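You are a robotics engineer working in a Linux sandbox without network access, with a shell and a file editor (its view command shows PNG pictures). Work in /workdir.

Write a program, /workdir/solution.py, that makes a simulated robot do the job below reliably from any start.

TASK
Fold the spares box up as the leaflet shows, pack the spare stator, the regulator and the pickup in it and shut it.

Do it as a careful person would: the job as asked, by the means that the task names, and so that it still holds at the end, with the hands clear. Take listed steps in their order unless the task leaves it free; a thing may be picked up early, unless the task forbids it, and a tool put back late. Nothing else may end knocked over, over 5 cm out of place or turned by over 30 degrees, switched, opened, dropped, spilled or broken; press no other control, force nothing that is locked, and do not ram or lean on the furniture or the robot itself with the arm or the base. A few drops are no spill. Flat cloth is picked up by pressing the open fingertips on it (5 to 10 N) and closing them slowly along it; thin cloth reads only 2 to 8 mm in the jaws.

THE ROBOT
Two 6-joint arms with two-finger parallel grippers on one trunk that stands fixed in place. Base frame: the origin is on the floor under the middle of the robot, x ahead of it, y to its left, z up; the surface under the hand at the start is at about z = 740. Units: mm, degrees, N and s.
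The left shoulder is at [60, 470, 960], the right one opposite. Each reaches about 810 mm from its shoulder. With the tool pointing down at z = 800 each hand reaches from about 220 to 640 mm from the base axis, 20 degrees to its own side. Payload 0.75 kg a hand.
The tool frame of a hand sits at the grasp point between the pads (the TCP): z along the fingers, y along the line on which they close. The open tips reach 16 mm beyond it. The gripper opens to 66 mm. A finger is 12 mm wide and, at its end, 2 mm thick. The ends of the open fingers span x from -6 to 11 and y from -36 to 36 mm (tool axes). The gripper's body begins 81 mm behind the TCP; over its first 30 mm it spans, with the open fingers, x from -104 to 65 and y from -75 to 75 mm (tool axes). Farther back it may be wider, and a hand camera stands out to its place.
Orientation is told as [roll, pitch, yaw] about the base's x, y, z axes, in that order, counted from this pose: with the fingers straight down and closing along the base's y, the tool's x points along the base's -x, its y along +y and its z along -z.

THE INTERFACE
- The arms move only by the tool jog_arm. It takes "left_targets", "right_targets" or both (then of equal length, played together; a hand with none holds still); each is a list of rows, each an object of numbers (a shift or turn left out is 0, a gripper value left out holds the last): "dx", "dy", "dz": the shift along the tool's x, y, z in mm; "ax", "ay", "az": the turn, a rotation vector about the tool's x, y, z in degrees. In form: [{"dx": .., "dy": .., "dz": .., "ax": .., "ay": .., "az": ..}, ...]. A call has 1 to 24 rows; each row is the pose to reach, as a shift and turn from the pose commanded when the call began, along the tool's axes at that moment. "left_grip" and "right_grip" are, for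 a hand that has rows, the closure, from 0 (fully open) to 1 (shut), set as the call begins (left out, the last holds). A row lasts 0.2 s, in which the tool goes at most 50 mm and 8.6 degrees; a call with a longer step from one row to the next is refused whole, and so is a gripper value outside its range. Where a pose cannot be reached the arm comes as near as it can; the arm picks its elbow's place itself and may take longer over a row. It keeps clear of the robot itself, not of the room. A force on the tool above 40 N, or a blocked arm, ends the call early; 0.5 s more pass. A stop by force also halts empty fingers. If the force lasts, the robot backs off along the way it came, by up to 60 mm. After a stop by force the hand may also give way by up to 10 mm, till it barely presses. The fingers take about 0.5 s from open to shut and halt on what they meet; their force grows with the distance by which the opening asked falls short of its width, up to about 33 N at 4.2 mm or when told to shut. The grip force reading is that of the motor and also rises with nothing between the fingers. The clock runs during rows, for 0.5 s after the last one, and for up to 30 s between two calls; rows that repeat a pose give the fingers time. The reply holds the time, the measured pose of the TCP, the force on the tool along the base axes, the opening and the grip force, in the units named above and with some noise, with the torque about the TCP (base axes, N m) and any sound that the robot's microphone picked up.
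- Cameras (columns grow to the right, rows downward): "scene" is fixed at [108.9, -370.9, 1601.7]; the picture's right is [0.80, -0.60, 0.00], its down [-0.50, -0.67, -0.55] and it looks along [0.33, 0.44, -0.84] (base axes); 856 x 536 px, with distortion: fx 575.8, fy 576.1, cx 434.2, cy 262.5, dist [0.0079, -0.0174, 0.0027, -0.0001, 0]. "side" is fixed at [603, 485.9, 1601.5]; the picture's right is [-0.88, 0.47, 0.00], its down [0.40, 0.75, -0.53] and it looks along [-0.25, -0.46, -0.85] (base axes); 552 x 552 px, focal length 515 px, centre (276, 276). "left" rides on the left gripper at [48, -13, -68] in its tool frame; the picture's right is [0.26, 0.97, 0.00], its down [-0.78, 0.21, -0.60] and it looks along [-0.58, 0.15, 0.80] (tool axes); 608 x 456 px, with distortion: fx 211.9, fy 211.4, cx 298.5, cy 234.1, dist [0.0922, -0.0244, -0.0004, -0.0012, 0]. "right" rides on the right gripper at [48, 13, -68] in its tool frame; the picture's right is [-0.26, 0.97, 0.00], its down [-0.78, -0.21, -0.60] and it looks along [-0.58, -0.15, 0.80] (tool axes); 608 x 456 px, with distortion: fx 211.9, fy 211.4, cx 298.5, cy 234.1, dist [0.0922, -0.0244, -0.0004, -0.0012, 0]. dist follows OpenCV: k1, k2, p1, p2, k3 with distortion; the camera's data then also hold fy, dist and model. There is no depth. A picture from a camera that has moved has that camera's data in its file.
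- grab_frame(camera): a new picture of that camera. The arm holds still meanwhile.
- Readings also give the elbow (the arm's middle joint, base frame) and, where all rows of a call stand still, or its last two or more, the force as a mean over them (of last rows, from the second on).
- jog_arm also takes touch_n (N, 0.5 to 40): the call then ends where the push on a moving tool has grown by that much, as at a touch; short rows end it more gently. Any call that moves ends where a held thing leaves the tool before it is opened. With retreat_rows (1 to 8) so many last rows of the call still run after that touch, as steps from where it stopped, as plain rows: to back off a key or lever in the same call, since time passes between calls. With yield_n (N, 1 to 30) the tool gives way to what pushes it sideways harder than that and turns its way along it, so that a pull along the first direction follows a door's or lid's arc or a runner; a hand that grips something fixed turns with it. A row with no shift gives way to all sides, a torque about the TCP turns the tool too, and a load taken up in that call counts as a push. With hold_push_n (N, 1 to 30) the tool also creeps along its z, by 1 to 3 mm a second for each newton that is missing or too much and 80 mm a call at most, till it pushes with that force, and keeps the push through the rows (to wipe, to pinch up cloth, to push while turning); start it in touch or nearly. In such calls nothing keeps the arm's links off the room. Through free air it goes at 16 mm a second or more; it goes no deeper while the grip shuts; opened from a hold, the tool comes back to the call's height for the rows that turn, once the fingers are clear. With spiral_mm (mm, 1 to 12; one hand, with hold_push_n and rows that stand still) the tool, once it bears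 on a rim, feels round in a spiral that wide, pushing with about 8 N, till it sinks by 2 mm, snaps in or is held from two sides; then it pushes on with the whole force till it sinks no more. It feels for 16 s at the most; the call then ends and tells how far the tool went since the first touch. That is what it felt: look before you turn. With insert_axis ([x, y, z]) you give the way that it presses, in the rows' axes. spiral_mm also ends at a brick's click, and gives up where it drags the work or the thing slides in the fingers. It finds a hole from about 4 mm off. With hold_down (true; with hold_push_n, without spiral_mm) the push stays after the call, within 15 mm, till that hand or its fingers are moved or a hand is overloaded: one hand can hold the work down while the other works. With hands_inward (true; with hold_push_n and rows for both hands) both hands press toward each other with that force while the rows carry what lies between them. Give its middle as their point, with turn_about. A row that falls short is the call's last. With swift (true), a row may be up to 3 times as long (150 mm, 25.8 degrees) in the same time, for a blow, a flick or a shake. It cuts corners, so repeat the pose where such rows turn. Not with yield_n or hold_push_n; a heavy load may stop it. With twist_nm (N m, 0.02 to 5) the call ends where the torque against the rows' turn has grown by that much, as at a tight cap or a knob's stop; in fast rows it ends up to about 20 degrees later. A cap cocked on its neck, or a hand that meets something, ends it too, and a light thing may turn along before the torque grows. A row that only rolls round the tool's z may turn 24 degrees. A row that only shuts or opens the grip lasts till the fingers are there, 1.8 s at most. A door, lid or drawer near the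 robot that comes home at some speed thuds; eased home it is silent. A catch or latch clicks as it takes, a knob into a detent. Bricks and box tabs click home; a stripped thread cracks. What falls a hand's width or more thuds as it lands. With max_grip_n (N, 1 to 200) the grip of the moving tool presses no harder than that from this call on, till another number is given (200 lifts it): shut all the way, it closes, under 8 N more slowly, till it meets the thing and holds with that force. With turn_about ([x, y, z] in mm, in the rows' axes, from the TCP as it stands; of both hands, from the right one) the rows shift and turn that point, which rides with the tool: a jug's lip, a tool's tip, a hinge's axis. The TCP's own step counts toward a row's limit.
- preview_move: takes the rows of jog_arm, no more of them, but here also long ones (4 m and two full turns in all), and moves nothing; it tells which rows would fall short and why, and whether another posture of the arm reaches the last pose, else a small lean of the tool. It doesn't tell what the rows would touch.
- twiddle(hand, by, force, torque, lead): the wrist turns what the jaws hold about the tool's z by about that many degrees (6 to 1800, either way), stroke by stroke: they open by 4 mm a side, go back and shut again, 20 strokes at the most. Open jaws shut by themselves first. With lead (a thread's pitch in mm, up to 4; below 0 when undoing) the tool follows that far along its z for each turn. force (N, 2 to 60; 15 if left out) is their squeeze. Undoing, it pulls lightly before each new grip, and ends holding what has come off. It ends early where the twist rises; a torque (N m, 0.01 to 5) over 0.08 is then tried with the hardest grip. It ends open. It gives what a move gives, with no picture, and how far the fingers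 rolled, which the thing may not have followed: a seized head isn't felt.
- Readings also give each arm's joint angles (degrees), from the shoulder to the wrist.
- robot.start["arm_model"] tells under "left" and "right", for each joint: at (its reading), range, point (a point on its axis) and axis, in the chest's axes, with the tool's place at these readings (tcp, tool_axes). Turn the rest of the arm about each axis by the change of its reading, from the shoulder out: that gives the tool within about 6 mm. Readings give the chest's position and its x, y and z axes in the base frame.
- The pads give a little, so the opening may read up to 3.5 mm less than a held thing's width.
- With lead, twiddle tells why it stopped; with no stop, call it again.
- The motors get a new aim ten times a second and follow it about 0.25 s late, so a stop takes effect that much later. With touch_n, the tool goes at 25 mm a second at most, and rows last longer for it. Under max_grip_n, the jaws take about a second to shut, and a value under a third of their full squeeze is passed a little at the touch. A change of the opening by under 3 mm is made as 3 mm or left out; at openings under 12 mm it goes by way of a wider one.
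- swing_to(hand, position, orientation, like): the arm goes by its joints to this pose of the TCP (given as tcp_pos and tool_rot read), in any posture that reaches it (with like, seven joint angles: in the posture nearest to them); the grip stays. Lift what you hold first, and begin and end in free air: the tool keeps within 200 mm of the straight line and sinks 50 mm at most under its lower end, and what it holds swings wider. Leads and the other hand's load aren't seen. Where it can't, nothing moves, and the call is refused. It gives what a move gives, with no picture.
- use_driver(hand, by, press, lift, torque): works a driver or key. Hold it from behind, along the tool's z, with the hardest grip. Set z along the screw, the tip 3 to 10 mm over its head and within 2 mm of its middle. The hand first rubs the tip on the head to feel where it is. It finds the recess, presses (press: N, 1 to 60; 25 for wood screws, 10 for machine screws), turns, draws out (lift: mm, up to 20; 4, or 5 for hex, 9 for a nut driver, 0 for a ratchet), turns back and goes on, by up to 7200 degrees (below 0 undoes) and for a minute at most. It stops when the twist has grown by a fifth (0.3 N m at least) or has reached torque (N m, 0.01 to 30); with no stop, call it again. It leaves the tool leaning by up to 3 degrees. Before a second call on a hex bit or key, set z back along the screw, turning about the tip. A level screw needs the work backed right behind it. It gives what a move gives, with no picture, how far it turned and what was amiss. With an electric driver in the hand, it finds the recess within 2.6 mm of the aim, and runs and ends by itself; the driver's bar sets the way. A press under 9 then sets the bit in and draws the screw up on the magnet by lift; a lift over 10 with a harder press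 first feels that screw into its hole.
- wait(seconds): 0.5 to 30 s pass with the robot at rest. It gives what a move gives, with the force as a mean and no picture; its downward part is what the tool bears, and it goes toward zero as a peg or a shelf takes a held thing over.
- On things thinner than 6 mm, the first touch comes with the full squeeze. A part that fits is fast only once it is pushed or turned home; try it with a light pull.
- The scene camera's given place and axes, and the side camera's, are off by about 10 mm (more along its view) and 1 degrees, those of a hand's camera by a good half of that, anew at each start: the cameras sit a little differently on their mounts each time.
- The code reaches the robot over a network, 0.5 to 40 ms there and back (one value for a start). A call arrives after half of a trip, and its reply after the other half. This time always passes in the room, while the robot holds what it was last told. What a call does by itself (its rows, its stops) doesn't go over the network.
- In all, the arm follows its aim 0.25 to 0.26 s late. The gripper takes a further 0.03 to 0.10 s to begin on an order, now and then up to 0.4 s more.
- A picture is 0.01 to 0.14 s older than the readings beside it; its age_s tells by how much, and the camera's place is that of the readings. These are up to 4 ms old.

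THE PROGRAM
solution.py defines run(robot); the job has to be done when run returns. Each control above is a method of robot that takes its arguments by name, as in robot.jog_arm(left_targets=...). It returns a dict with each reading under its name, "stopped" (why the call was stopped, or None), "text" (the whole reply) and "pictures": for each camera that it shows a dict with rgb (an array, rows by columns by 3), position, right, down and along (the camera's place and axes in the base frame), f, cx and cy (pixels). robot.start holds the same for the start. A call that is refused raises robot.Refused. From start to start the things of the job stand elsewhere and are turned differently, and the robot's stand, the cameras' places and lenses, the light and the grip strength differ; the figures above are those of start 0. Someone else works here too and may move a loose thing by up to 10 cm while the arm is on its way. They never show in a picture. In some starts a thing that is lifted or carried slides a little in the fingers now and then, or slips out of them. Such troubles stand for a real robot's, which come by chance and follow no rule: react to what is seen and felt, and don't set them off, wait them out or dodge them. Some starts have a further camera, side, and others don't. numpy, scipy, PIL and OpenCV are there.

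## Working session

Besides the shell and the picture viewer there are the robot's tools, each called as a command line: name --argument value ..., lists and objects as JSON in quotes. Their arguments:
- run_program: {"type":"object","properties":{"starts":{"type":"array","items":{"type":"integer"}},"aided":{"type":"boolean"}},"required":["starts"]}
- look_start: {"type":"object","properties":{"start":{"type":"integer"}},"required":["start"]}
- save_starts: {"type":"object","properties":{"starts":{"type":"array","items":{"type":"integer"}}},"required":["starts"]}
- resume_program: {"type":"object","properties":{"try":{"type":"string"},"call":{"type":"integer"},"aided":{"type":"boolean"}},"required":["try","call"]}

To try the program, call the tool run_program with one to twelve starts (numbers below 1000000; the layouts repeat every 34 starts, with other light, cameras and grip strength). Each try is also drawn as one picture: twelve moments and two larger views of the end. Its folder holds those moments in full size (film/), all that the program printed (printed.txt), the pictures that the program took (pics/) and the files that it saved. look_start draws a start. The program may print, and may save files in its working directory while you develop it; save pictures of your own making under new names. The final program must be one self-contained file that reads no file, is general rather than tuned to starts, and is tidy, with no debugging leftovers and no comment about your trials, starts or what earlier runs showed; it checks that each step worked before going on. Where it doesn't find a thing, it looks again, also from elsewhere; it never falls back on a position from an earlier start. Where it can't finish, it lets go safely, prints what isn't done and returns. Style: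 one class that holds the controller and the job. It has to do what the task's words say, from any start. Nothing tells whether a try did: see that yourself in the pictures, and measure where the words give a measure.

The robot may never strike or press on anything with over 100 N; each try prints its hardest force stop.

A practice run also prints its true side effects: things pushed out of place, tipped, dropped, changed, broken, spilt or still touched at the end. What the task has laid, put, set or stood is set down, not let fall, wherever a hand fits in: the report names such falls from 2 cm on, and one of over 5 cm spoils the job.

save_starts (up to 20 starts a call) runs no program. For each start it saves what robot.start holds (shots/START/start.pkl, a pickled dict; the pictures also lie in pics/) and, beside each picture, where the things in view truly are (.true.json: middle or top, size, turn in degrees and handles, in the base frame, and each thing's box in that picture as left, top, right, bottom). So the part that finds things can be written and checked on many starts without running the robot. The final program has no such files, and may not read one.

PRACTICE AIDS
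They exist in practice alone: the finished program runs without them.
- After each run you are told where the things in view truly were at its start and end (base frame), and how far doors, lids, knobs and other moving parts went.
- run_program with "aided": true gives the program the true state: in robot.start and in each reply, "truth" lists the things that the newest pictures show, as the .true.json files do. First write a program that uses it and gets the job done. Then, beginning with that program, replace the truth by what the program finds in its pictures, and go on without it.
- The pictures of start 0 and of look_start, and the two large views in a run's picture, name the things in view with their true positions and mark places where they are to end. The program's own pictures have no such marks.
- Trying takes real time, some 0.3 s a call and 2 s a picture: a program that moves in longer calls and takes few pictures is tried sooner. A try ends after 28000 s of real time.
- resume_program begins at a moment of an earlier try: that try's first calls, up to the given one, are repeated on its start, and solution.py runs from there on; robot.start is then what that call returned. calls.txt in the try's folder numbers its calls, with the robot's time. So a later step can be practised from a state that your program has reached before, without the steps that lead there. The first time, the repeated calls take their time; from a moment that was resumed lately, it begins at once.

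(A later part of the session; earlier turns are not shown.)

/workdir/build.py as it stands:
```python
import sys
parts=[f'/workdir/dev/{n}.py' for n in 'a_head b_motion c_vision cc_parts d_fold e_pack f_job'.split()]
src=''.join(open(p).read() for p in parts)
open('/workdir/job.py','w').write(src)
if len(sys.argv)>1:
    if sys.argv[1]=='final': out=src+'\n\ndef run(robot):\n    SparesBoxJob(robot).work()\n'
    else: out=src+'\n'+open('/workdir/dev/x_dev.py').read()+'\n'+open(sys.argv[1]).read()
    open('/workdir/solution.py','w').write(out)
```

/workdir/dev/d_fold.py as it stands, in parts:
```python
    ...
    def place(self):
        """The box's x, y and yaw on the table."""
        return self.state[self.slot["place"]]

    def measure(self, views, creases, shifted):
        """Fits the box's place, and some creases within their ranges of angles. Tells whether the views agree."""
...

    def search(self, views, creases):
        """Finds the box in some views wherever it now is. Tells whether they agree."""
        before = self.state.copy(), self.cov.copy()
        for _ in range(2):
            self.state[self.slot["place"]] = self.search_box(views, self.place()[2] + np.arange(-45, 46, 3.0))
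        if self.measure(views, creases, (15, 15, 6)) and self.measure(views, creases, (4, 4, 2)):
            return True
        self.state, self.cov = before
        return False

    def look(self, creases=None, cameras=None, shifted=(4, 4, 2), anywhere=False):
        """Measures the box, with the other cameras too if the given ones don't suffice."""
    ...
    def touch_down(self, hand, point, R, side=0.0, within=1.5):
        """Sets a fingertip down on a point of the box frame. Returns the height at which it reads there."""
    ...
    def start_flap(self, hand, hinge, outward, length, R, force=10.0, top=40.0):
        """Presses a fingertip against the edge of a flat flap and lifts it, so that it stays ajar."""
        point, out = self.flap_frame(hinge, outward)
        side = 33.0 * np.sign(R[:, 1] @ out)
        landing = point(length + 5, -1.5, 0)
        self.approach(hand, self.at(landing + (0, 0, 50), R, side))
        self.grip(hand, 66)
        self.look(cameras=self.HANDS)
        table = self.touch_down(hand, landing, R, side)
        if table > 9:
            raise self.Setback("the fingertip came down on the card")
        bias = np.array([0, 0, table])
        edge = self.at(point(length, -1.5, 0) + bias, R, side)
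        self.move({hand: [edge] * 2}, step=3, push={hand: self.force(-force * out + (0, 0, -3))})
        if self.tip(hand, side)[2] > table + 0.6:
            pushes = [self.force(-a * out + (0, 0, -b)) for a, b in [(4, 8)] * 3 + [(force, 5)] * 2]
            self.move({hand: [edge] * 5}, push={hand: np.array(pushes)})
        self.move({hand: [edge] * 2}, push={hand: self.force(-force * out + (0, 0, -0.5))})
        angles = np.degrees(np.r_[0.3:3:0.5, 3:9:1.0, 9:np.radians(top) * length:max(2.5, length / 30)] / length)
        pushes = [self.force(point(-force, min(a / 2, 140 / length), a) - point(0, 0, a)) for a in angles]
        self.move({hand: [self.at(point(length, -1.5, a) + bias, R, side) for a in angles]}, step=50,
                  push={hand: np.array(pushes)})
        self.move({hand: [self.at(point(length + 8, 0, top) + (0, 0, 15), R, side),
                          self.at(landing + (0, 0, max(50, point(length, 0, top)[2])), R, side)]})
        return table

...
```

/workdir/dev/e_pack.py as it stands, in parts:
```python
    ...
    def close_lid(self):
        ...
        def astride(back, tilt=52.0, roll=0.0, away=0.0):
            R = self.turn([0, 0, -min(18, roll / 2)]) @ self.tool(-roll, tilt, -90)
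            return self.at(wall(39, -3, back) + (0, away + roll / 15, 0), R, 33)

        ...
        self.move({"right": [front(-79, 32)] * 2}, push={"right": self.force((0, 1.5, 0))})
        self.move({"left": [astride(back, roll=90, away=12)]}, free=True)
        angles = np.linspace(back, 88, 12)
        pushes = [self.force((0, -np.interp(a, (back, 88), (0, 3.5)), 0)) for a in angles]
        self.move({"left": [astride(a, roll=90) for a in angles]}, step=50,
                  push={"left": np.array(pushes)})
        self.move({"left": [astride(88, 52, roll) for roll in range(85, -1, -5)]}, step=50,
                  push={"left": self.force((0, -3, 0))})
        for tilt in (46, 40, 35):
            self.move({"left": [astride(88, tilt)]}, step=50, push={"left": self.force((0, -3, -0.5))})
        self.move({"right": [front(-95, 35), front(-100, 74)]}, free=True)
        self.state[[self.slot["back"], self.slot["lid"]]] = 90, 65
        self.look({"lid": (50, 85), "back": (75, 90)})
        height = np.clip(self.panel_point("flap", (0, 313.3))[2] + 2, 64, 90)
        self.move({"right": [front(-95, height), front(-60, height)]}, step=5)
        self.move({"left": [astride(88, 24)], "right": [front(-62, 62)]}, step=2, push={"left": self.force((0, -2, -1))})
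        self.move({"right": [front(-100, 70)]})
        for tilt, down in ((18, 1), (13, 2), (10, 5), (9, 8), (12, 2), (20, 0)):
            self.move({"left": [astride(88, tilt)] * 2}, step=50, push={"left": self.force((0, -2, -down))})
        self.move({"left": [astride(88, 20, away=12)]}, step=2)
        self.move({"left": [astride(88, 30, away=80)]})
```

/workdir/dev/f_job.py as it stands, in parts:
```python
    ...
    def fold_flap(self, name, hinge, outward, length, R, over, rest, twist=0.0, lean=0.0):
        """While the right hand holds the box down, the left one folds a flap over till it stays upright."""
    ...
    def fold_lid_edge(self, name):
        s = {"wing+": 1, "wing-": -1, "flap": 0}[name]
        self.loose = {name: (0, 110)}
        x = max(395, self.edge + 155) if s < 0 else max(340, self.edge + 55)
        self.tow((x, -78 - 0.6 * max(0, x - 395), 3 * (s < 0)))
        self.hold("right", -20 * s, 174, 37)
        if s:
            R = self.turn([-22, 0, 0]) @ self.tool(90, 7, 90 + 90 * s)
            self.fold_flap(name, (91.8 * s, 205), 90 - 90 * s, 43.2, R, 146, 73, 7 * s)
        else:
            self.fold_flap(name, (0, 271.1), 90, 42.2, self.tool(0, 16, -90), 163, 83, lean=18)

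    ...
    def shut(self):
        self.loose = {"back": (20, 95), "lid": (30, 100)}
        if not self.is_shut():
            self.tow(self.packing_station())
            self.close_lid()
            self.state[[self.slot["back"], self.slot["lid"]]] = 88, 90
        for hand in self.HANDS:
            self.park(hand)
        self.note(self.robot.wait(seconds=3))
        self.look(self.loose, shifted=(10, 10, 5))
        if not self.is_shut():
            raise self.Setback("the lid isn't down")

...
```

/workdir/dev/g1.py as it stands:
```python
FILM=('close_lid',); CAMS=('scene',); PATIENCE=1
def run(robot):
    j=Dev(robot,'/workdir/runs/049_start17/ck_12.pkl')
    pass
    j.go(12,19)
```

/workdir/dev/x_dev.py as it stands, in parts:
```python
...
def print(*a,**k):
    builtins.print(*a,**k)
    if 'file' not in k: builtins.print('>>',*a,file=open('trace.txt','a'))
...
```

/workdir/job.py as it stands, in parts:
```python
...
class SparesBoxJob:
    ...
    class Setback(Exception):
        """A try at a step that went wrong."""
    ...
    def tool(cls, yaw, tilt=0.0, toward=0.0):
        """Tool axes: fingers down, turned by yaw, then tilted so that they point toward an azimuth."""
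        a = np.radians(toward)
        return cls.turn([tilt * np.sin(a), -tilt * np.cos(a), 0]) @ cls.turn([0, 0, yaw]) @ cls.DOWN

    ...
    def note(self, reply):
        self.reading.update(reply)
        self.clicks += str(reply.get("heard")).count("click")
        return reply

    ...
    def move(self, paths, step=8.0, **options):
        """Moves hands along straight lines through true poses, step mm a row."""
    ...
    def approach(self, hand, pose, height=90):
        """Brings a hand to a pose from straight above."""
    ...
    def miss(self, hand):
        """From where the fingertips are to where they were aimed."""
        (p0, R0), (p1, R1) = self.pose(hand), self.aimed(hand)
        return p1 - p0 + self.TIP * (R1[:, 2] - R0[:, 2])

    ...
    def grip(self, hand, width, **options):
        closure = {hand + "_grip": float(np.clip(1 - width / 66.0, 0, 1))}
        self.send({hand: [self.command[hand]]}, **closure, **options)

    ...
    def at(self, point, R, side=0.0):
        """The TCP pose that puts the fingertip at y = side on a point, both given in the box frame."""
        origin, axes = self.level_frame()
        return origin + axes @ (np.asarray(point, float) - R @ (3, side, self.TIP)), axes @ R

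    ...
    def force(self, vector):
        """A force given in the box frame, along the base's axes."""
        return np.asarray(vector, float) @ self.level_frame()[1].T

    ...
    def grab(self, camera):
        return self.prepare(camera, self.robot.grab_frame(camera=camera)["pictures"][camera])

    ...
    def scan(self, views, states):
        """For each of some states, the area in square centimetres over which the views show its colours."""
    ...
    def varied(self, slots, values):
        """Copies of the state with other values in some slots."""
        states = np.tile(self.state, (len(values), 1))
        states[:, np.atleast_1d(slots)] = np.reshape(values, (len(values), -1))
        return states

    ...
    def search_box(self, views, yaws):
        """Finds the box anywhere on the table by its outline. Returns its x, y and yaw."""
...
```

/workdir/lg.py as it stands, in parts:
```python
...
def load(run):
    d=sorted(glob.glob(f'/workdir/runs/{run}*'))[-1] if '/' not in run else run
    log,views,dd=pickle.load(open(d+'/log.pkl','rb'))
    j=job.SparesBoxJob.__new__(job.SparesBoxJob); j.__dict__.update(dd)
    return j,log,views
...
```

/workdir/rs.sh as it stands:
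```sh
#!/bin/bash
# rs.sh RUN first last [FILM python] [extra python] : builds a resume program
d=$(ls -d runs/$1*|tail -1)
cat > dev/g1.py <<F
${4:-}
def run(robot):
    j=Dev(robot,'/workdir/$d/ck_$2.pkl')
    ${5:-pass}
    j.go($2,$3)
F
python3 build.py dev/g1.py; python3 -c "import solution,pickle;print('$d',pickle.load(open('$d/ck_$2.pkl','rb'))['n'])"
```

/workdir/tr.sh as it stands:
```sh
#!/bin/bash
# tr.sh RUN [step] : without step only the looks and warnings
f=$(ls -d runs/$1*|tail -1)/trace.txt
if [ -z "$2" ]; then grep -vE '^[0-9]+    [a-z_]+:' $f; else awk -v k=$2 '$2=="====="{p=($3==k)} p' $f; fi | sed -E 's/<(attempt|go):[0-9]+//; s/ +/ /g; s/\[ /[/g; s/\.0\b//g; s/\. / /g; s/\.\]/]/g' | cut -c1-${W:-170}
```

```bash
cd /workdir && W=170 ./tr.sh 052_start17 15 | head -20; python3 - <<'E'
import pickle
log,views,dd=pickle.load(open('runs/053_start17/log.pkl','rb'))
for n,name,kw,r,c in log[-4:]:
    print(n,name,{k:v for k,v in kw.items() if 'targets' not in k},r['right_tcp_pos'],r['right_width'],r['right_grasp_force'],r['right_contact_force'],r['time_s'],r.get('heard'))
E
```

```text
592 ===== 15 raise the back wall () 835.9 47:11
599 L hold:929<fold_back:1501 2 220 0.49 [385.8 -88.3 1.4] [387, -91] 1 
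600 touch_down:904<hold:930 r tip [-0.1 -3 12.6] miss [-0 0.9 -0.6] F [0 0 1] w 0
601 touch_down:907<hold:930 r tip [-1.1 -4.1 3.6] miss [1 2 0.4] F [-4 -3 8] w 0
602 bear:917<hold:931 r tip [-0.9 -4.1 3.4] miss [-0.3 -0.1 0.2] F [-0 1 16] w 0
603 bear:917<fold_back:1506 r tip [-0.9 -4 3.4] miss [-0.2 -0.2 -0 ] F [-2 -3 22] w 0
608 L start_flap:973<fold_back:1508 2 118 0.88 [386 -88.1 1.5] [387, -90] 1 
609 touch_down:904<start_flap:974 l tip [0.2 243 20.4] miss [-0.3 2.7 -1.7] F [1 -1 5] w 65.9
611 touch_down:907<start_flap:974 l tip [0.3 247.2 12.1] miss [-0.4 -1.4 -1.5] F [-4 3 15] w 65.2
612 start_flap:977<fold_back:1508 l tip [-1 236.9 13 ] miss [0.9 3.8 -0.7] F [-1 9 7] w 65.9
613 start_flap:981<fold_back:1508 l tip [-4.3 229.7 13.7] miss [4.2 11 -1.4] F [-3 4 3] w 65.9
615 start_flap:984<fold_back:1508 l tip [-9.3 169.8 127.4] miss [9.3 2.1 9.7] F [-3 4 -0] w 65.9
616 start_flap:986<fold_back:1508 l tip [0.2 248.1 134 ] miss [-0.2 -2.4 2.1] F [3 -3 -0] w 65.9
621 L fold_back:1510 4 416 0.51 [386.7 -88.7 1.5] [387, -90] 1 back=-1/0 lid=1/-0
622 bear:917<fold_back:1506 r tip [-1.7 -3.4 3.4] miss [-0.3 -0.1 -0 ] F [-1 -4 24] w 0
626 L start_flap:973<fold_back:1508 2 84 0.63 [386.2 -87.9 1.4] [387, -90] 1 
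627 touch_down:904<start_flap:974 l tip [0.4 245.5 17.4] miss [-0.4 0.3 1.2] F [-0 -1 2] w 65.9
628 touch_down:907<start_flap:974 l tip [0.5 247.4 12.3] miss [-0.6 -1.7 -1.7] F [-1 3 11] w 65.9
629 start_flap:977<fold_back:1508 l tip [-7.2 228.9 13.8] miss [7.2 11.8 -1.3] F [-2 5 3] w 65.9
630 start_flap:980<fold_back:1508 l tip [-8.2 227.6 13 ] miss [8.1 13.2 -0.5] F [1 3 6] w 65.9
644 jog_arm {} [564.7, -268.2, 798.0] 43.9 0.1 [0.7, 0.3, 0.9] 922.3 None
645 jog_arm {} [564.6, -268.1, 764.2] 43.9 0.0 [-2.1, -0.3, 1.3] 924.0 None
646 jog_arm {'right_grip': 1.0} [565.1, -268.2, 764.1] 26.3 26.6 [1.1, 0.5, 2.9] 924.9 None
647 jog_arm {} [567.6, -267.3, 840.7] 0.0 21.0 [-1.2, -0.2, 0.1] 927.7 None
```

```bash
cd /workdir && ./rs.sh 053_start17 16 19 "FILM=('close_lid',); CAMS=('scene',); PATIENCE=6"
```

```text
runs/053_start17 634
```

resume_program --try "053_start17" --call 634 --aided true

```text
start 17: the program ran to its end; ended at 1352 s after 356 calls; force stops 1, the hardest at 40 N; side effects: kit box lid is still touched; picture: runs/054_start17/film.png
truly, at the start (base frame, mm): spares box middle [483.0, 232.0, 741.0], turned 6.0 degrees; spare stator middle [539.0, -62.0, 753.0], turned 159.0 degrees; spares box inside top [483.0, 234.0, 743.0], turned 6.0 degrees; regulator middle [327.0, -107.0, 751.0], turned 111.0 degrees; pickup middle [362.0, -26.0, 750.0], turned -175.0 degrees; spares box left front ear middle [373.0, 117.0, 741.0], turned to -0.0 degrees (shut 90.0, open 0.0); spares box inner wall middle [501.0, 74.0, 741.0], turned to -0.0 degrees (shut 90.0, open 0.0); spares box left side middle [362.0, 219.0, 741.0], turned to 0.0 degrees (shut 90.0, open 0.0); spares box wall top middle [498.0, 102.0, 741.0], turned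 to -0.0 degrees (shut 90.0, open 0.0); spares box front wall middle [494.0, 131.0, 741.0], turned to -0.0 degrees (shut 90.0, open 0.0); spares box left back ear middle [351.0, 320.0, 741.0], turned to 0.0 degrees (shut 90.0, open 0.0); spares box back wall middle [472.0, 334.0, 741.0], turned to -0.0 degrees (shut 90.0, open 0.0); spares box left lid wing middle [351.0, 421.0, 741.0], turned to 0.0 degrees (shut 90.0, open 0.0); spares box right front ear middle [616.0, 144.0, 741.0], turned to -0.0 degrees (shut 90.0, open 0.0); spares box lid middle [462.0, 430.0, 741.0], turned to 0.0 degrees (shut 90.0, open 0.0); spares box right side middle [605.0, 246.0, 741.0], turned to 0.0 degrees (shut 90.0, open 0.0)
truly, at the end (base frame, mm): spares box middle [431.0, -162.0, 741.0], turned -2.0 degrees; spare stator middle [386.0, -179.0, 756.0], turned 153.0 degrees; spares box inside top [431.0, -160.0, 743.0], turned -2.0 degrees; regulator middle [479.0, -169.0, 754.0], turned 83.0 degrees; pickup middle [467.0, -219.0, 753.0], turned 176.0 degrees; spares box wall top middle [428.0, -235.0, 793.0], turned to 80.9 degrees (shut 90.0, open 0.0); spares box back wall middle [434.0, -85.0, 767.0], turned to 88.2 degrees (shut 90.0, open 0.0); spares box inner wall middle [428.0, -232.0, 768.0], turned to 98.1 degrees (shut 90.0, open 0.0); spares box front wall middle [428.0, -239.0, 767.0], turned to 89.5 degrees (shut 90.0, open 0.0); spares box lid flap middle [429.0, -194.0, 888.0], turned to 84.9 degrees (shut 90.0, open 0.0); spares box left front ear middle [360.0, -233.0, 768.0], turned to 89.6 degrees (shut 90.0, open 0.0); spares box left back ear middle [365.0, -86.0, 768.0], turned to 89.5 degrees (shut 90.0, open 0.0); spares box lid middle [432.0,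 -131.0, 847.0], turned to 42.7 degrees (shut 90.0, open 0.0); spares box right back ear middle [502.0, -91.0, 768.0], turned to 89.5 degrees (shut 90.0, open 0.0); spares box left lid wing middle [332.0, -142.0, 837.0], turned to 67.0 degrees (shut 90.0, open 0.0); spares box left side middle [334.0, -158.0, 767.0], turned to 88.8 degrees (shut 90.0, open 0.0)
truly, parts that move: spares box left front ear turns from 90 (shut) to 0 (open) degrees: -0 at the start, -0 to 89.9 on the way, 89.6 at the end; spares box inner wall turns from 90 (shut) to 0 (open) degrees: -0 at the start, -0 to 99.6 on the way, 98.1 at the end; spares box left side turns from 90 (shut) to 0 (open) degrees: 0 at the start, 0 to 90 on the way, 88.8 at the end; spares box wall top turns from 90 (shut) to 0 (open) degrees: -0 at the start, -0 to 81.9 on the way, 80.9 at the end; spares box front wall turns from 90 (shut) to 0 (open) degrees: -0 at the start, -0 to 90.5 on the way, 89.5 at the end; spares box left back ear turns from 90 (shut) to 0 (open) degrees: 0 at the start, 0 to 102.1 on the way, 89.5 at the end; spares box back wall turns from 90 (shut) to 0 (open) degrees: -0 at the start, -0.6 to 90.9 on the way, 88.2 at the end; spares box left lid wing turns from 90 (shut) to 0 (open) degrees: 0 at the start, 0 to 147 on the way, 67 at the end
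Trying to pack the regulator: a finger came down on the regulator.
Trying to shut the box: the left arm can't reach [416. -45. 802.].
Trying to shut the box: the left arm can't reach [415. -43. 802.].
Trying to shut the box: the left arm can't reach [415. -42. 801.].
Trying to shut the box: the box isn't seen where it was.
Trying to shut the box: the left arm can't reach [425. -44. 802.].
GAVE UP 19 shut the box 990
```

```bash
cd /workdir && W=170 ./tr.sh 054 | tail -42; W=170 ./tr.sh 054 19 | head -60
```

```text
884 T [395, -78, 741] 1 0 back=90 lid=40
887 T [401, -82, 741] -1 0 
889 T [405, -84, 741] -2 0 
891 T [411, -87, 741] -3 0 back ear-=93 back ear+=93
893 T [415, -89, 741] -4 0 back ear-=96 back ear+=96
895 T [413, -96, 741] -3 0 back ear-=98 back ear+=98
899 L close_lid:1378<shut:1527 4 355 0.53 [410.3 -93.3 -2.3] [413, -97] -3 lid=41/40 back=91/91
901 T [413, -97, 741] -3 0 
903 T [416, -139, 741] -3 0 back ear-=90 back ear+=90 wing+=72
905 T [416, -139, 741] -3 0 
907 T [417, -142, 741] -3 0 
909 T [418, -150, 741] -3 0 
911 T [418, -151, 741] -3 0 
>> Trying to shut the box: the left arm can't reach [415 -42 801].
911 LETGO None
921 L search:873<relocate:896 4 294 0.53 [418.2 -148.9 -2.5] [418, -151] -3 back=52/52 lid=52/52
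921 L search:873<relocate:896 4 300 0.54 [418 -148.9 -2.6] [418, -151] -3 back=51/52 lid=53/52
926 L tow:1101<shut:1526 2 70 0.57 [416.9 -147.8 -2.9] [418, -151] -3 
936 L tow:1111<shut:1526 FAILED 4 97 0.23 [390 -80 2] [395, -83] 1 
936 L search:873<tow:1111 FAILED 4 91 0.22 [395 -75 2] [395, -83] 1 
>> Trying to shut the box: the box isn't seen where it was.
936 LETGO None
944 L search:873<relocate:896 4 280 0.5 [393.2 -79.7 1.4] [395, -83] 1 back=49/50 lid=53/51
944 L search:873<relocate:896 4 279 0.5 [393.2 -79.7 1.4] [395, -83] 1 back=49/50 lid=53/51
953 L close_lid:1363<shut:1527 2 137 0.56 [393.1 -79.3 1.5] [395, -83] 1 
955 T [395, -83, 741] 1 0 back=50 lid=51
961 T [395, -80, 741] 1 0 
963 T [395, -80, 741] 1 0 
965 T [395, -80, 741] 1 0 back=88 lid=42
968 T [407, -84, 741] -3 0 back=90 lid=40
970 T [413, -86, 741] -4 0 wing-=69
972 T [418, -90, 741] -5 0 back ear-=93 back ear+=93
974 T [423, -93, 741] -6 0 back ear-=96 back ear+=97 wing-=68
976 T [421, -99, 741] -5 0 
980 L close_lid:1378<shut:1527 4 358 0.51 [418.2 -95.6 -4.1] [421, -99] -5 lid=41/41 back=91/91
982 T [421, -100, 741] -5 0 
984 T [429, -144, 741] -3 0 back ear-=90 back ear+=90
986 T [429, -144, 741] -3 0 
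988 T [431, -152, 741] -3 0 
990 T [431, -162, 741] -2 0 back=88 lid=43
>> Trying to shut the box: the left arm can't reach [425 -44 802].
>> GAVE UP 19 shut the box 990
716 ===== 19 shut the box () 1008.7 59:26
728 L close_lid:1363<shut:1527 2 97 0.51 [398 -84.3 -0.8] [401, -87] -1 
729 close_lid:1364<shut:1527 r tip [0.2 -88.8 31.9] miss [-0.2 2.9 0.1] F [-2 -2 2] w 0
730 T [401, -87, 741] -1 0 back=37 lid=43 wing-=75 wing+=78 flap=86
735 close_lid:1366<shut:1527 r tip [-0.6 -77.9 31.2] miss [0.5 -1.1 0.8] F [-2 -2 1] w 0
736 T [401, -84, 741] -1 0 
737 close_lid:1367<shut:1527 l tip [-30.2 139.4 20.7] miss [-1.2 -1 1 ] F [-3 2 1] w 65.9
738 T [401, -84, 741] -1 0 
739 close_lid:1370<shut:1527 l tip [-29.8 96.2 41.7] miss [-1.7 1.2 -1.5] F [-4 6 2] w 65.5
740 T [401, -84, 741] -1 0 back=88
742 close_lid:1372<shut:1527 l tip [6.3 59.8 74.6] miss [-6.4 0.9 -8.3] F [3 2 -3] w 65.9
743 T [401, -85, 741] -1 0 back=90 lid=40
744 close_lid:1375<shut:1527 l tip [9.8 59.7 76.5] miss [-9.9 -1.5 -12.3] F [-4 11 6] w 65.2
745 T [404, -87, 741] -2 0 inner=98
746 close_lid:1375<shut:1527 l tip [14.9 58.4 78.8] miss [-15 -2.7 -17.2] F [-5 15 14] w 65.5
747 T [408, -90, 741] -3 0 back ear-=94 back ear+=93
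748 close_lid:1375<shut:1527 l tip [20 56.5 80.5] miss [-20.1 -2.5 -21.2] F [-6 18 17] w 65.2
749 T [413, -93, 741] -5 0 back ear-=98 back ear+=98
750 close_lid:1376<shut:1527 r tip [0.1 -99.4 73.4] miss [-0.1 -0.6 0.6] F [2 0 -3] w 0
751 T [411, -98, 741] -5 0 back ear-=102 back ear+=102 wing-=73 wing+=76
755 L close_lid:1378<shut:1527 4 358 0.54 [409.5 -95.9 -4.2] [411, -98] -5 lid=42/40 back=91/91
756 close_lid:1380<shut:1527 r tip [-0.9 -61.7 89.5] miss [0.8 1.7 0.5] F [-3 -2 1] w 0
757 T [411, -99, 741] -5 0 
758 close_lid:1381<shut:1527 l tip [2.5 45.1 64.9] miss [-2.6 5.9 -11.1] F [-4 8 7] w 65.9
758 close_lid:1381<shut:1527 r tip [-0.8 -63.5 60.5] miss [0.8 1.6 1.6] F [-3 -1 2] w 0
759 T [407, -140, 741] -6 0 back ear-=90 back ear+=90
760 close_lid:1382<shut:1527 r tip [-1.6 -100.2 68.6] miss [1.5 0.2 1.4] F [3 1 -2] w 0
761 T [407, -140, 741] -6 0 
762 close_lid:1384<shut:1527 l tip [4.7 43.5 65.2] miss [-4.7 6.2 -14.6] F [-4 8 10] w 65.5
763 T [407, -145, 741] -6 0 
764 close_lid:1384<shut:1527 l tip [6.6 45.2 60.7] miss [-6.7 3.7 -13 ] F [-5 7 11] w 65.5
765 T [408, -151, 741] -6 0 
>> Trying to shut the box: the left arm can't reach [416 -45 802].
765 LETGO None
766 let_go:1552<let_go:1689 l tip [6.8 59.6 127.3] miss [-0.8 0.8 -2.5] F [1 -1 -2] w 65.5
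769 let_go:1552<let_go:1689 r tip [-2.2 -149.6 112.4] miss [0.2 1 0.1] F [3 1 -2] w 0
775 L search:873<relocate:896 FAILED 4 14 0.03 [430 -125 -46.2] [408, -151] -6 back=91/52 lid=42/52
781 L search:873<relocate:896 4 303 0.56 [407.3 -148.9 -6.2] [408, -151] -6 back=52/52 lid=52/52
781 L search:873<relocate:896 4 290 0.54 [407.5 -149 -5.9] [408, -151] -6 back=51/52 lid=53/52
786 L tow:1101<shut:1526 2 72 0.6 [406.4 -147.7 -6.3] [408, -151] -6 
787 tow:1102<shut:1526 r tip [-1.4 -71.9 34.6] miss [1.2 -1.3 -0.6] F [0 1 2] w 36
789 tow:1107<shut:1526 r tip [2.5 -75.8 33.9] miss [-2.7 2.7 0.1] F [-4 -3 0] w 8.6
797 L tow:1111<shut:1526 FAILED 4 112 0.27 [390 -80 2] [392, -81] 2 
797 L search:873<tow:1111 4 117 0.28 [391.8 -77.4 1.9] [392, -81] 2 
797 L search:873<tow:1111 4 114 0.27 [391.7 -77.4 1.8] [392, -81] 2 
806 L close_lid:1363<shut:1527 2 141 0.52 [390.1 -78.6 2.2] [392, -81] 2 
807 close_lid:1364<shut:1527 r tip [0.2 -85.3 31.8] miss [-0.3 -0.7 0.2] F [-2 -1 2] w 0
808 T [392, -81, 741] 2 0 back=51 lid=51
809 close_lid:1366<shut:1527 r tip [-1.3 -77.6 32.7] miss [1.2 -1.4 -0.6] F [-3 -3 2] w 0
810 T [392, -78, 741] 2 0 
811 close_lid:1367<shut:1527 l tip [-30.2 131.8 30.5] miss [-1.2 0 -0.6] F [-2 3 1] w 65.9
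812 T [392, -78, 741] 2 0 
813 close_lid:1370<shut:1527 l tip [-32.2 95.2 41 ] miss [0.8 2.2 -0.8] F [-2 7 2] w 65.5
814 T [392, -78, 741] 2 0 back=90 lid=41
816 close_lid:1372<shut:1527 l tip [0.8 57.2 74 ] miss [-1 3.6 -7.6] F [1 4 -0] w 65.9
817 T [401, -82, 741] -1 0 wing+=74
818 close_lid:1375<shut:1527 l tip [4.2 57.2 75.7] miss [-4.4 1 -11.5] F [-3 12 7] w 65.5
819 T [404, -84, 741] -1 0 
820 close_lid:1375<shut:1527 l tip [12.1 54.8 77.8] miss [-12.2 1 -16.2] F [-6 17 17] w 65.5
821 T [411, -88, 741] -3 0 back ear-=94 back ear+=94
```

View /workdir/runs/054_start17/film.png

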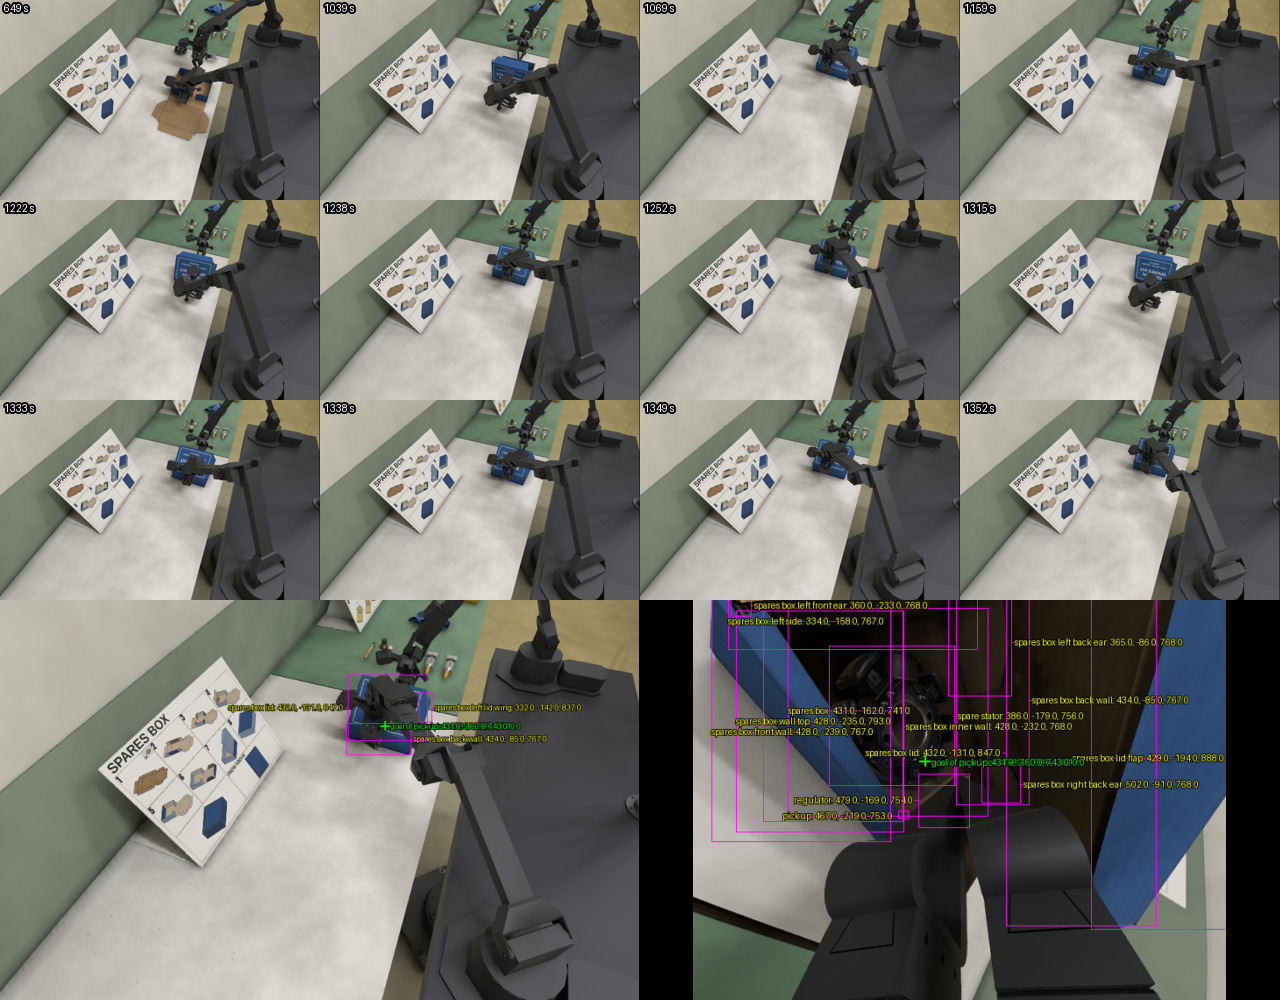

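```bash
cd /workdir && ls runs | tail -22; ls runs/045*; cat runs/045*/printed.txt | tail -40 | cut -c1-220
```

```text
037_start5
038_start5
039_start5
040_start5
041_start5
042_start5
043_start5
044_start5
045_start5
046_start0
046_start17
046_start5
047_start5
048_start5
049_start0
049_start17
049_start9
050_start17
051_start17
052_start17
053_start17
054_start17
calls.txt
ck_down.pkl
ck_rolled.pkl
ck_tuck.pkl
film
film.png
log.pkl
pics
printed.txt
solution.py
L 684 91 0.53 [407.3 -84.9  -0.2] [405.0, -81.0] 0.0 
H 688 stop right tip [ -0.3 -77.   32.4] miss [ 0.2 -2.1 -0.5] F [-2.9 -3.1  2.1] w 0.0
T 689  box [405.0, -79.0, 741.0] 0.0 0 
H 690 near left tip [ -1.4 129.4  20.9] miss [ 1.5 -0.6 -0.2] F [-1.8  1.7  2.1] w 65.9
T 691  box [405.0, -79.0, 741.0] 0.0 0 
H 692 prop left tip [ 1.  84.6 42. ] miss [-0.8  3.1 -1.9] F [-3.6  7.2  2. ] w 65.6
T 693  box [405.0, -79.0, 741.0] 0.0 0 back=90
H 695 rolled left tip [ 1.2 80.4 42.9] miss [-1.6  0.6 -2.7] F [ 3.7  1.5 -3.2] w 65.9
T 696  box [405.0, -80.0, 741.0] 0.0 0 
CK rolled 696 884.9
H 697 46 left tip [-2.3 80.6 41.2] miss [ 1.5  0.4 -1. ] F [-3.7  7.3  2.3] w 65.9
H 697  right tip [  1.7 -77.4  32.1] miss [-1.7 -1.7 -0.2] F [-0.5 -3.2  1.4] w 0.0
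T 699  box [405.0, -80.0, 741.0] 0.0 0 lid=52 wing-=86 wing+=88
H 700 40 left tip [-2.2 80.4 41.3] miss [ 1.4  0.6 -1.1] F [-2.3  7.9  1.6] w 65.9
H 700  right tip [  1.8 -77.4  32. ] miss [-1.8 -1.7 -0.1] F [-0.9 -3.5  2.3] w 0.0
T 702  box [405.0, -80.0, 741.0] 0.0 0 lid=59
H 703 35 left tip [-2.  80.3 41.3] miss [ 1.   0.6 -1.3] F [-2.9  8.1  2.9] w 65.9
H 703  right tip [  1.8 -77.5  32. ] miss [-1.8 -1.6 -0.1] F [-1.3 -2.6  0.9] w 0.0
T 705  box [405.0, -80.0, 741.0] 0.0 0 lid=64
L 710 192 0.41 [406.8 -88.6   0.5] [401.0, -86.0] 1.0 lid=68/64.4 back=90/90.2
CK tuck 710 890.7
H 711 tuck right tip [  1.8 -61.3  74.2] miss [-1.8  1.2 -0.3] F [-2.5 -2.5  0.5] w 0.0
T 713  box [401.0, -86.0, 741.0] 1.0 0 flap=107
H 714 24 left tip [-5.1 18.1 67.7] miss [ 5.3  3.  -0.3] F [-3.5  7.   2.9] w 65.9
T 716  box [401.0, -86.0, 741.0] 1.0 0 lid=77
T 719  box [401.0, -86.0, 741.0] 1.0 0 flap=98
H 720 18 left tip [-4.5 15.2 62.2] miss [ 4.7  3.5 -0.8] F [-3.2  6.1  2.7] w 65.9
T 722  box [401.0, -87.0, 741.0] 1.0 0 lid=83 flap=96
H 723 13 left tip [-4.2 13.3 55.1] miss [4.3 3.7 0.6] F [-2.3  4.7  2.3] w 65.9
T 725  box [401.0, -87.0, 741.0] 1.0 0 lid=90 flap=91
H 726 10 left tip [-4.2 12.8 52. ] miss [4.2 3.5 0.2] F [-3.8  7.5  9.7] w 65.4
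T 728  box [401.0, -87.0, 741.0] 1.0 0 lid=92 flap=89
H 729 8 left tip [-4.  12.6 51.8] miss [ 3.8  3.3 -1.9] F [-3.   9.  15.2] w 65.3
T 731  box [401.0, -87.0, 741.0] 1.0 0 
CK down 731 902.5
T 735  box [401.0, -87.0, 741.0] 1.0 0 back=88
```

```bash
cd /workdir && W=170 ./tr.sh 051 19 | head -50
```

```text
759 ===== 19 shut the box () 1057.9 36:01
771 L close_lid:1361<shut:1524 2 100 0.54 [395.8 -83.1 -1.9] [399, -86] -2 
772 close_lid:1362<shut:1524 r tip [-0.2 -86.7 30.9] miss [0.1 0.8 1.1] F [-2 -2 2] w 0
773 T [399, -86, 741] -2 0 inner=98 back=35 lid=44 wing-=88 wing+=88 flap=87
775 close_lid:1364<shut:1524 r tip [0.1 -78.2 33.4] miss [-0.1 -0.8 -1.4] F [-2 -3 2] w 0
776 T [399, -83, 741] -2 0 
777 close_lid:1365<shut:1524 l tip [-30.9 140.3 19.2] miss [-0.5 -1.2 1.5] F [-3 3 2] w 65.9
778 T [399, -83, 741] -2 0 
779 close_lid:1368<shut:1524 l tip [-33.6 94.8 41 ] miss [2.2 2.6 -0.7] F [-3 6 2] w 65.9
780 T [399, -83, 741] -2 0 back=90
782 close_lid:1370<shut:1524 l tip [-0.1 60.2 69.3] miss [0 0.5 -2.9] F [3 3 -2] w 65.9
783 T [399, -84, 741] -2 0 
784 close_lid:1373<shut:1524 l tip [-2.3 57.5 66.5] miss [2.2 0.7 -2.4] F [-3 6 -0] w 65.9
785 T [399, -84, 741] -2 0 lid=51
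786 close_lid:1373<shut:1524 l tip [-1.3 55.3 61.3] miss [1.2 0.5 0.3] F [-3 7 2] w 65.9
787 T [399, -84, 741] -2 0 lid=60
788 close_lid:1373<shut:1524 l tip [-1 53.4 59.1] miss [0.9 0.7 0.3] F [-3 7 2] w 65.9
789 T [399, -84, 741] -2 0 lid=66
790 close_lid:1374<shut:1524 r tip [-0.7 -92.8 74 ] miss [0.6 0.8 0 ] F [2 1 -2] w 0
791 T [397, -87, 741] -2 0 
795 L close_lid:1375<shut:1524 4 237 0.45 [396.3 -84.7 -1.6] [397, -87] -2 lid=68/66 back=89/90
796 close_lid:1376<shut:1524 r tip [1.1 -61.4 73.5] miss [-1.2 1.4 0.5] F [-3 -3 2] w 0
797 T [397, -87, 741] -2 0 flap=108
798 close_lid:1377<shut:1524 l tip [-4.1 50 52.3] miss [4 1 1.6] F [-4 6 2] w 65.9
798 close_lid:1377<shut:1524 r tip [1.3 -63.7 60.8] miss [-1.4 1.7 1.2] F [1 -1 1] w 0
799 T [397, -87, 741] -2 0 back=88 lid=82
800 close_lid:1378<shut:1524 r tip [0.4 -100 70.9] miss [-0.5 -0 -0.9] F [3 1 -2] w 0
801 T [397, -87, 741] -2 0 flap=94
802 close_lid:1380<shut:1524 l tip [-4.9 47 48.9] miss [4.9 2.8 1.7] F [-4 5 2] w 65.9
803 T [397, -87, 741] -2 0 back=90 lid=86
804 close_lid:1380<shut:1524 l tip [-5.6 46 44.4] miss [5.6 3 3.4] F [-4 5 3] w 65.9
805 T [397, -87, 741] -2 0 lid=92 flap=88
806 close_lid:1380<shut:1524 l tip [-5.2 45.9 45.8] miss [5.2 2.8 0.4] F [-4 8 9] w 65.5
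807 T [397, -87, 741] -2 0 
808 close_lid:1380<shut:1524 l tip [-5 45.7 46.7] miss [5 2.8 -1.7] F [-5 9 18] w 65.5
809 T [397, -87, 741] -2 0 
810 close_lid:1382<shut:1524 l tip [-3.6 136.5 124 ] miss [3.5 2 1 ] F [5 -4 -0] w 65.9
811 T [397, -87, 741] -2 0 back=52 lid=54
819 L shut:1529 4 275 0.51 [396.6 -84.8 -1.6] [397, -87] -2 back=20/52 lid=90/54
>> Trying to shut the box: the lid isn't down.
819 LETGO None
>> GAVE UP 19 enough 819
```

```bash
cd /workdir && python3 - <<'E'
import pickle
for run in ('045_start5','051_start17'):
    d=pickle.load(open(f'runs/{run}/log.pkl','rb'))
    views=d[1]
    last=None
    for r in views:
        t=r[4]
        if 'lid flap' not in t: continue
        row=tuple(round(t[k]['now'],1) for k in ('back wall','lid','lid flap','left lid wing','right lid wing','left back ear','right back ear','left side','right side') if k in t)
        if row!=last and r[0]>670: print(run,r[0],row)
        last=row
E
tail -5 runs/045_start5/calls.txt
```

```text
045_start5 683 (33.6, 45.9, 87.1, 84.8, 85.8, 89.7, 89.4, 88.7, 89.7)
045_start5 689 (33.2, 45.9, 87.1, 84.8, 85.8, 89.7, 89.4, 88.7, 89.7)
045_start5 693 (90.5, 45.1, 87.1, 84.8, 86.4, 90.0, 90.0, 88.7, 89.7)
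045_start5 696 (90.5, 45.1, 87.1, 84.7, 86.4, 90.0, 90.0, 88.7, 89.7)
045_start5 698 (90.5, 52.2, 87.1, 86.5, 87.6, 90.0, 90.0, 88.7, 89.7)
045_start5 699 (90.5, 52.3, 87.1, 86.5, 87.6, 90.0, 90.0, 88.7, 89.7)
045_start5 701 (90.5, 59.0, 87.1, 86.7, 87.7, 90.0, 90.0, 88.7, 89.7)
045_start5 704 (90.5, 64.1, 87.1, 86.9, 87.7, 90.0, 90.0, 88.7, 89.7)
045_start5 705 (90.5, 64.2, 87.1, 86.9, 87.7, 90.0, 90.0, 88.7, 89.7)
045_start5 707 (90.2, 64.4, 87.1, 86.9, 87.7, 89.7, 89.7, 88.7, 89.7)
045_start5 712 (90.2, 64.4, 107.1, 86.9, 87.7, 89.7, 89.7, 88.7, 89.7)
045_start5 713 (90.2, 64.4, 107.2, 86.9, 87.7, 89.7, 89.7, 88.7, 89.7)
045_start5 715 (90.4, 77.4, 107.5, 87.4, 87.8, 89.7, 89.7, 88.7, 89.7)
045_start5 718 (90.5, 77.4, 97.6, 87.4, 87.8, 89.7, 89.7, 88.7, 89.7)
045_start5 721 (90.5, 82.7, 95.6, 87.6, 87.9, 89.7, 89.7, 88.9, 89.7)
045_start5 724 (90.5, 89.5, 90.8, 87.8, 87.9, 89.7, 89.7, 89.2, 89.7)
045_start5 725 (90.5, 89.6, 90.7, 87.8, 87.9, 89.7, 89.7, 89.2, 89.7)
045_start5 727 (90.5, 92.2, 88.7, 87.9, 88.0, 89.7, 89.7, 89.5, 89.7)
045_start5 730 (90.5, 92.1, 88.7, 87.9, 88.0, 89.7, 89.7, 89.5, 89.7)
045_start5 731 (90.5, 92.1, 88.7, 88.0, 88.0, 89.7, 89.7, 89.5, 89.7)
045_start5 733 (87.5, 91.9, 87.7, 87.9, 87.9, 89.7, 89.7, 89.5, 89.7)
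051_start17 701 (35.2, 43.6, 87.1, 88.0, 88.0, 89.2, 89.2, 90.0, 89.9)
051_start17 776 (34.8, 43.6, 87.1, 88.0, 88.0, 89.1, 89.2, 90.0, 89.9)
051_start17 780 (90.5, 44.1, 86.9, 88.0, 88.0, 90.0, 90.0, 90.0, 89.9)
051_start17 785 (90.5, 51.0, 86.9, 88.0, 88.0, 90.0, 90.0, 90.0, 89.9)
051_start17 787 (90.5, 59.7, 86.8, 88.0, 88.0, 90.0, 90.0, 90.0, 89.9)
051_start17 789 (90.5, 65.7, 86.7, 88.0, 88.0, 90.0, 90.0, 90.0, 89.9)
051_start17 791 (90.2, 66.0, 86.7, 88.0, 88.0, 89.7, 89.7, 90.0, 89.9)
051_start17 797 (90.2, 66.0, 108.5, 88.0, 88.0, 89.7, 89.7, 90.0, 89.9)
051_start17 799 (87.8, 81.9, 107.4, 88.0, 88.0, 89.7, 89.7, 90.0, 89.9)
051_start17 801 (88.0, 81.8, 94.1, 88.0, 88.0, 89.7, 89.7, 90.0, 89.9)
051_start17 803 (90.3, 85.6, 93.9, 88.0, 88.0, 89.7, 89.7, 90.0, 89.9)
051_start17 805 (90.5, 92.2, 88.1, 88.0, 88.0, 89.7, 89.7, 90.0, 89.9)
051_start17 807 (90.5, 92.2, 88.2, 88.0, 88.0, 89.7, 89.7, 90.0, 89.9)
051_start17 809 (90.5, 92.1, 88.2, 88.0, 88.0, 89.7, 89.7, 90.0, 89.9)
051_start17 811 (52.2, 54.4, 86.8, 88.0, 88.0, 88.7, 89.7, 89.9, 89.9)
731 902.6 s grab_frame
732 906.9 s jog_arm
733 906.9 s grab_frame
734 907.0 s grab_frame
735 907.1 s grab_frame
```

```bash
cd /workdir && grep -n "43.2" runs/045*/solution.py runs/049_start17/solution.py runs/03[0-9]*/solution.py | cut -c1-200 | tail; W=150 ./tr.sh 049_start17 13 | tail -22; W=150 ./tr.sh 049_start17 12 | grep -E "L fold_flap|raise_flap" | tail -12
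```

```text
runs/049_start17/solution.py:1455:            self.fold_flap(name, (91.8 * s, 205), 90 - 90 * s, 43.2, R, 164, 7 * s)
runs/035_start5/solution.py:997:            z=j.start_flap('left',(91.8*s,205),90-90*s,43.2,R,10,45)
runs/035_start5/solution.py:1000:            j.raise_flap('left',(91.8*s,205),90-90*s,43.2,R,j.angle(name),z,162)
runs/036_start5/solution.py:1001:            z=j.start_flap('left',(91.8*s,205),90-90*s,43.2,R,10,45)
runs/036_start5/solution.py:1004:            j.raise_flap('left',(91.8*s,205),90-90*s,43.2,R,j.angle(name),z,162)
runs/037_start5/solution.py:1006:            z=j.start_flap('left',(91.8*s,205),90-90*s,43.2,R,10,45)
runs/037_start5/solution.py:1009:            j.raise_flap('left',(91.8*s,205),90-90*s,43.2,R,j.angle(name),z,162)
runs/038_start5/solution.py:1002:            z=j.start_flap('left',(91.8*s,205),90-90*s,43.2+8*np.sin(np.radians(yaw)),R,force,10)
runs/039_start5/solution.py:1002:        j.raise_flap('left',(91.8*s,205),90-90*s,43.2,R,j.angle(name),z,162)
527 L hold:902<fold_lid_edge:1452 2 298 0.71 [342.4 -78.2 0 ] [343, -79] 0 
528 touch_down:877<hold:903 r tip [-0.1 176.9 16.7] miss [0.1 -1 0.1] F [-2 -2 1] w 65.5
529 touch_down:880<hold:903 r tip [0.2 177.3 8.1] miss [-0.2 -1.4 0.6] F [-2 -4 6] w 65.5
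530 touch_down:880<hold:903 r tip [0.4 178.2 7.9] miss [-0.4 -2.2 -3.2] F [-2 -6 10] w 65.5
531 bear:890<hold:904 r tip [0.4 178.7 7.7] miss [-0.1 -0.6 0.2] F [-1 -1 17] w 65.5
532 bear:890<fold_flap:1381 r tip [0.7 178.9 7.7] miss [-0.3 -0.3 -0 ] F [-6 -3 25] w 65.9
537 L start_flap:946<fold_flap:1383 2 186 0.88 [343.1 -76.6 -0 ] [344, -78] -1 
538 touch_down:877<start_flap:947 l tip [107.1 203.6 16.9] miss [1.2 -1.2 -0.5] F [-0 1 3] w 65.9
540 touch_down:880<start_flap:947 l tip [106.8 203.6 5.9] miss [1.4 -1.2 2.4] F [-4 3 4] w 65.2
541 touch_down:880<start_flap:947 l tip [108 202.9 5.8] miss [0.2 -0.5 -1.5] F [-8 8 11] w 64.4
542 start_flap:950<fold_flap:1383 l tip [102.2 201.6 6.4] miss [1 0.8 -0.5] F [17 -3 -0] w 65.9
543 start_flap:954<fold_flap:1383 l tip [102.1 201.4 7.5] miss [1.2 1 -1.7] F [16 -2 -2] w 65.9
544 start_flap:957<fold_flap:1383 l tip [85.2 201.2 38.3] miss [6.6 1.2 -1.3] F [8 1 0] w 65.9
545 start_flap:959<fold_flap:1383 l tip [108.4 200.1 53.8] miss [-0.1 2.3 -0 ] F [-4 2 1] w 65.9
549 L fold_flap:1384<fold_lid_edge:1455 4 563 0.62 [342.6 -76.6 -0.1] [344, -78] -1 wing+=25/27
550 bear:890<fold_flap:1381 r tip [0.2 177.5 7.7] miss [-0 -0.1 -0.1] F [-4 -1 30] w 65.9
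554 raise_flap:988<fold_flap:1386 l tip [89.5 196.2 11.6] miss [7.5 4.6 -1.3] F [7 -2 -1] w 65.9
555 raise_flap:990<fold_flap:1386 l tip [61.5 198.2 30.6] miss [6 1.8 2.9] F [9 -4 -4] w 65.9
556 raise_flap:992<fold_flap:1386 l tip [44.8 204.8 12.7] miss [4.7 0.6 3.1] F [1 -2 4] w 24.5
557 raise_flap:1001<fold_flap:1386 l tip [81.6 205.6 32.8] miss [-0.5 -0.1 -0.6] F [-3 2 1] w 24.1
558 raise_flap:1003<fold_flap:1386 l tip [88.6 205.3 67.9] miss [-0.5 0.1 -0.6] F [-0 -1 -3] w 24.1
563 L fold_flap:1388<fold_lid_edge:1455 4 541 0.61 [343.2 -76.3 0.1] [344, -77] 0 wing+=87/88
473 L fold_flap:1384<fold_lid_edge:1457 4 601 0.71 [337.3 -81.4 -0.7] [339, -84] -1 flap=2/2
489 L fold_flap:1384<fold_lid_edge:1457 4 536 0.67 [333.7 -88.1 -1.1] [335, -91] -1 flap=17/18
496 raise_flap:988<fold_flap:1386 l tip [-4.4 271.3 11.6] miss [4.4 5.5 -1 ] F [-3 6 2] w 65.9
497 raise_flap:990<fold_flap:1386 l tip [-3.8 246.8 38.3] miss [3.7 -0.5 1.7] F [1 5 -0] w 65.9
498 raise_flap:992<fold_flap:1386 l tip [-3.5 233.5 20.7] miss [3.4 -0.1 2.5] F [-2 4 6] w 23.4
499 raise_flap:999<fold_flap:1386 l tip [-4 231.8 15.7] miss [3.8 0.2 4.5] F [-1 1 5] w 23
500 raise_flap:1001<fold_flap:1386 l tip [-1.1 258.6 31.6] miss [1 -1.4 1.7] F [-1 1 -1] w 23.8
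501 raise_flap:1003<fold_flap:1386 l tip [-0.2 264.9 67.8] miss [0 -0.8 0.5] F [1 -1 -3] w 23.8
506 L fold_flap:1388<fold_lid_edge:1457 4 610 0.69 [330.8 -93.7 -1.8] [332, -95] -2 flap=86/86
```

```bash
cd /workdir && python3 - <<'E'
import re
def sub(f,a,b):
    s=open(f).read(); assert s.count(a)==1,(f,a,s.count(a)); open(f,'w').write(s.replace(a,b))
sub('dev/d_fold.py','''        self.approach(hand, self.at(landing + (0, 0, 50), R, side))
        self.grip(hand, 66)
        self.look(cameras=self.HANDS)
        table = self.touch_down(hand, landing, R, side)
        if table > 9:
            raise self.Setback("the fingertip came down on the card")
''','''        above = landing + (0, 0, 52) - 70 * (R[:, 2] @ out) * out
        self.approach(hand, self.at(above, R, side))
        self.grip(hand, 66)
        self.look(cameras=self.HANDS)
        table = self.touch_down(hand, landing, R, side)
        if table > 9:
            raise self.Setback("the fingertip came down on the card")
''')
sub('dev/f_job.py','43.2, R, 146, 73, 7 * s)','43.2, R, 167, 82, 7 * s)')
sub('dev/f_job.py','''            self.fold_flap(name, (0, 271.1), 90, 42.2, self.tool(0, 16, -90), 163, 83, lean=18)''','''            # Left a little open, the flap presses on the inner wall and so keeps the lid shut.
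            self.fold_flap(name, (0, 271.1), 90, 42.2, self.tool(0, 16, -90), 149, 68, lean=18)''')
sub('dev/d_fold.py','''    def search(self, views, creases):
        """Finds the box in some views wherever it now is. Tells whether they agree."""
        before = self.state.copy(), self.cov.copy()
        for _ in range(2):
            self.state[self.slot["place"]] = self.search_box(views, self.place()[2] + np.arange(-45, 46, 3.0))
        if self.measure(views, creases, (15, 15, 6)) and self.measure(views, creases, (4, 4, 2)):
            return True
        self.state, self.cov = before
        return False
''','''    def guess_creases(self, views, creases):
        """Sets some creases to the combination of angles that suits the views best."""
        if creases:
            slots = [self.slot[crease] for crease in creases]
            ranges = [np.linspace(*limits, round(100 ** (1 / max(2, len(creases))))) for limits in creases.values()]
            states = self.varied(slots, [self.state[slots], *itertools.product(*ranges)])
            self.state = states[np.argmax(self.scan(views, states))]

    def search(self, views, creases):
        """Finds the box in some views wherever it now is. Tells whether they agree."""
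        before = self.state.copy(), self.cov.copy()
        yaws = self.place()[2] + np.arange(-45, 46, 3.0)
        for _ in range(2):
            self.guess_creases(views, creases)
            self.state[self.slot["place"]] = self.search_box(views, yaws)
        self.guess_creases(views, creases)
        if self.measure(views, creases, (15, 15, 6)) and self.measure(views, creases, (4, 4, 2)):
            return True
        self.state, self.cov = before
        return False
''')
sub('dev/e_pack.py','''        for tilt in (46, 40, 35):
            self.move({"left": [astride(88, tilt)]}, step=50, push={"left": self.force((0, -3, -0.5))})
''','''        for tilt in (46, 40, 35):
            self.move({"left": [astride(88, tilt)]}, step=50, push={"left": self.force((0, -3, -0.5))})
            if self.miss("left")[2] < -9:
                raise self.Setback("a wing catches on a side")
''')
sub('dev/f_job.py','''        self.note(self.robot.wait(seconds=3))
        self.look(self.loose, shifted=(10, 10, 5))
''','''        self.note(self.robot.wait(seconds=20))
        self.guess_creases([self.grab(camera) for camera in (*self.HANDS, *self.fixed_cameras)], self.loose)
        self.look(self.loose, shifted=(10, 10, 5))
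''')
E
./rs.sh 053_start17 12 19 "FILM=('close_lid',); CAMS=('scene',); PATIENCE=5"
```

```text
runs/053_start17 434
```

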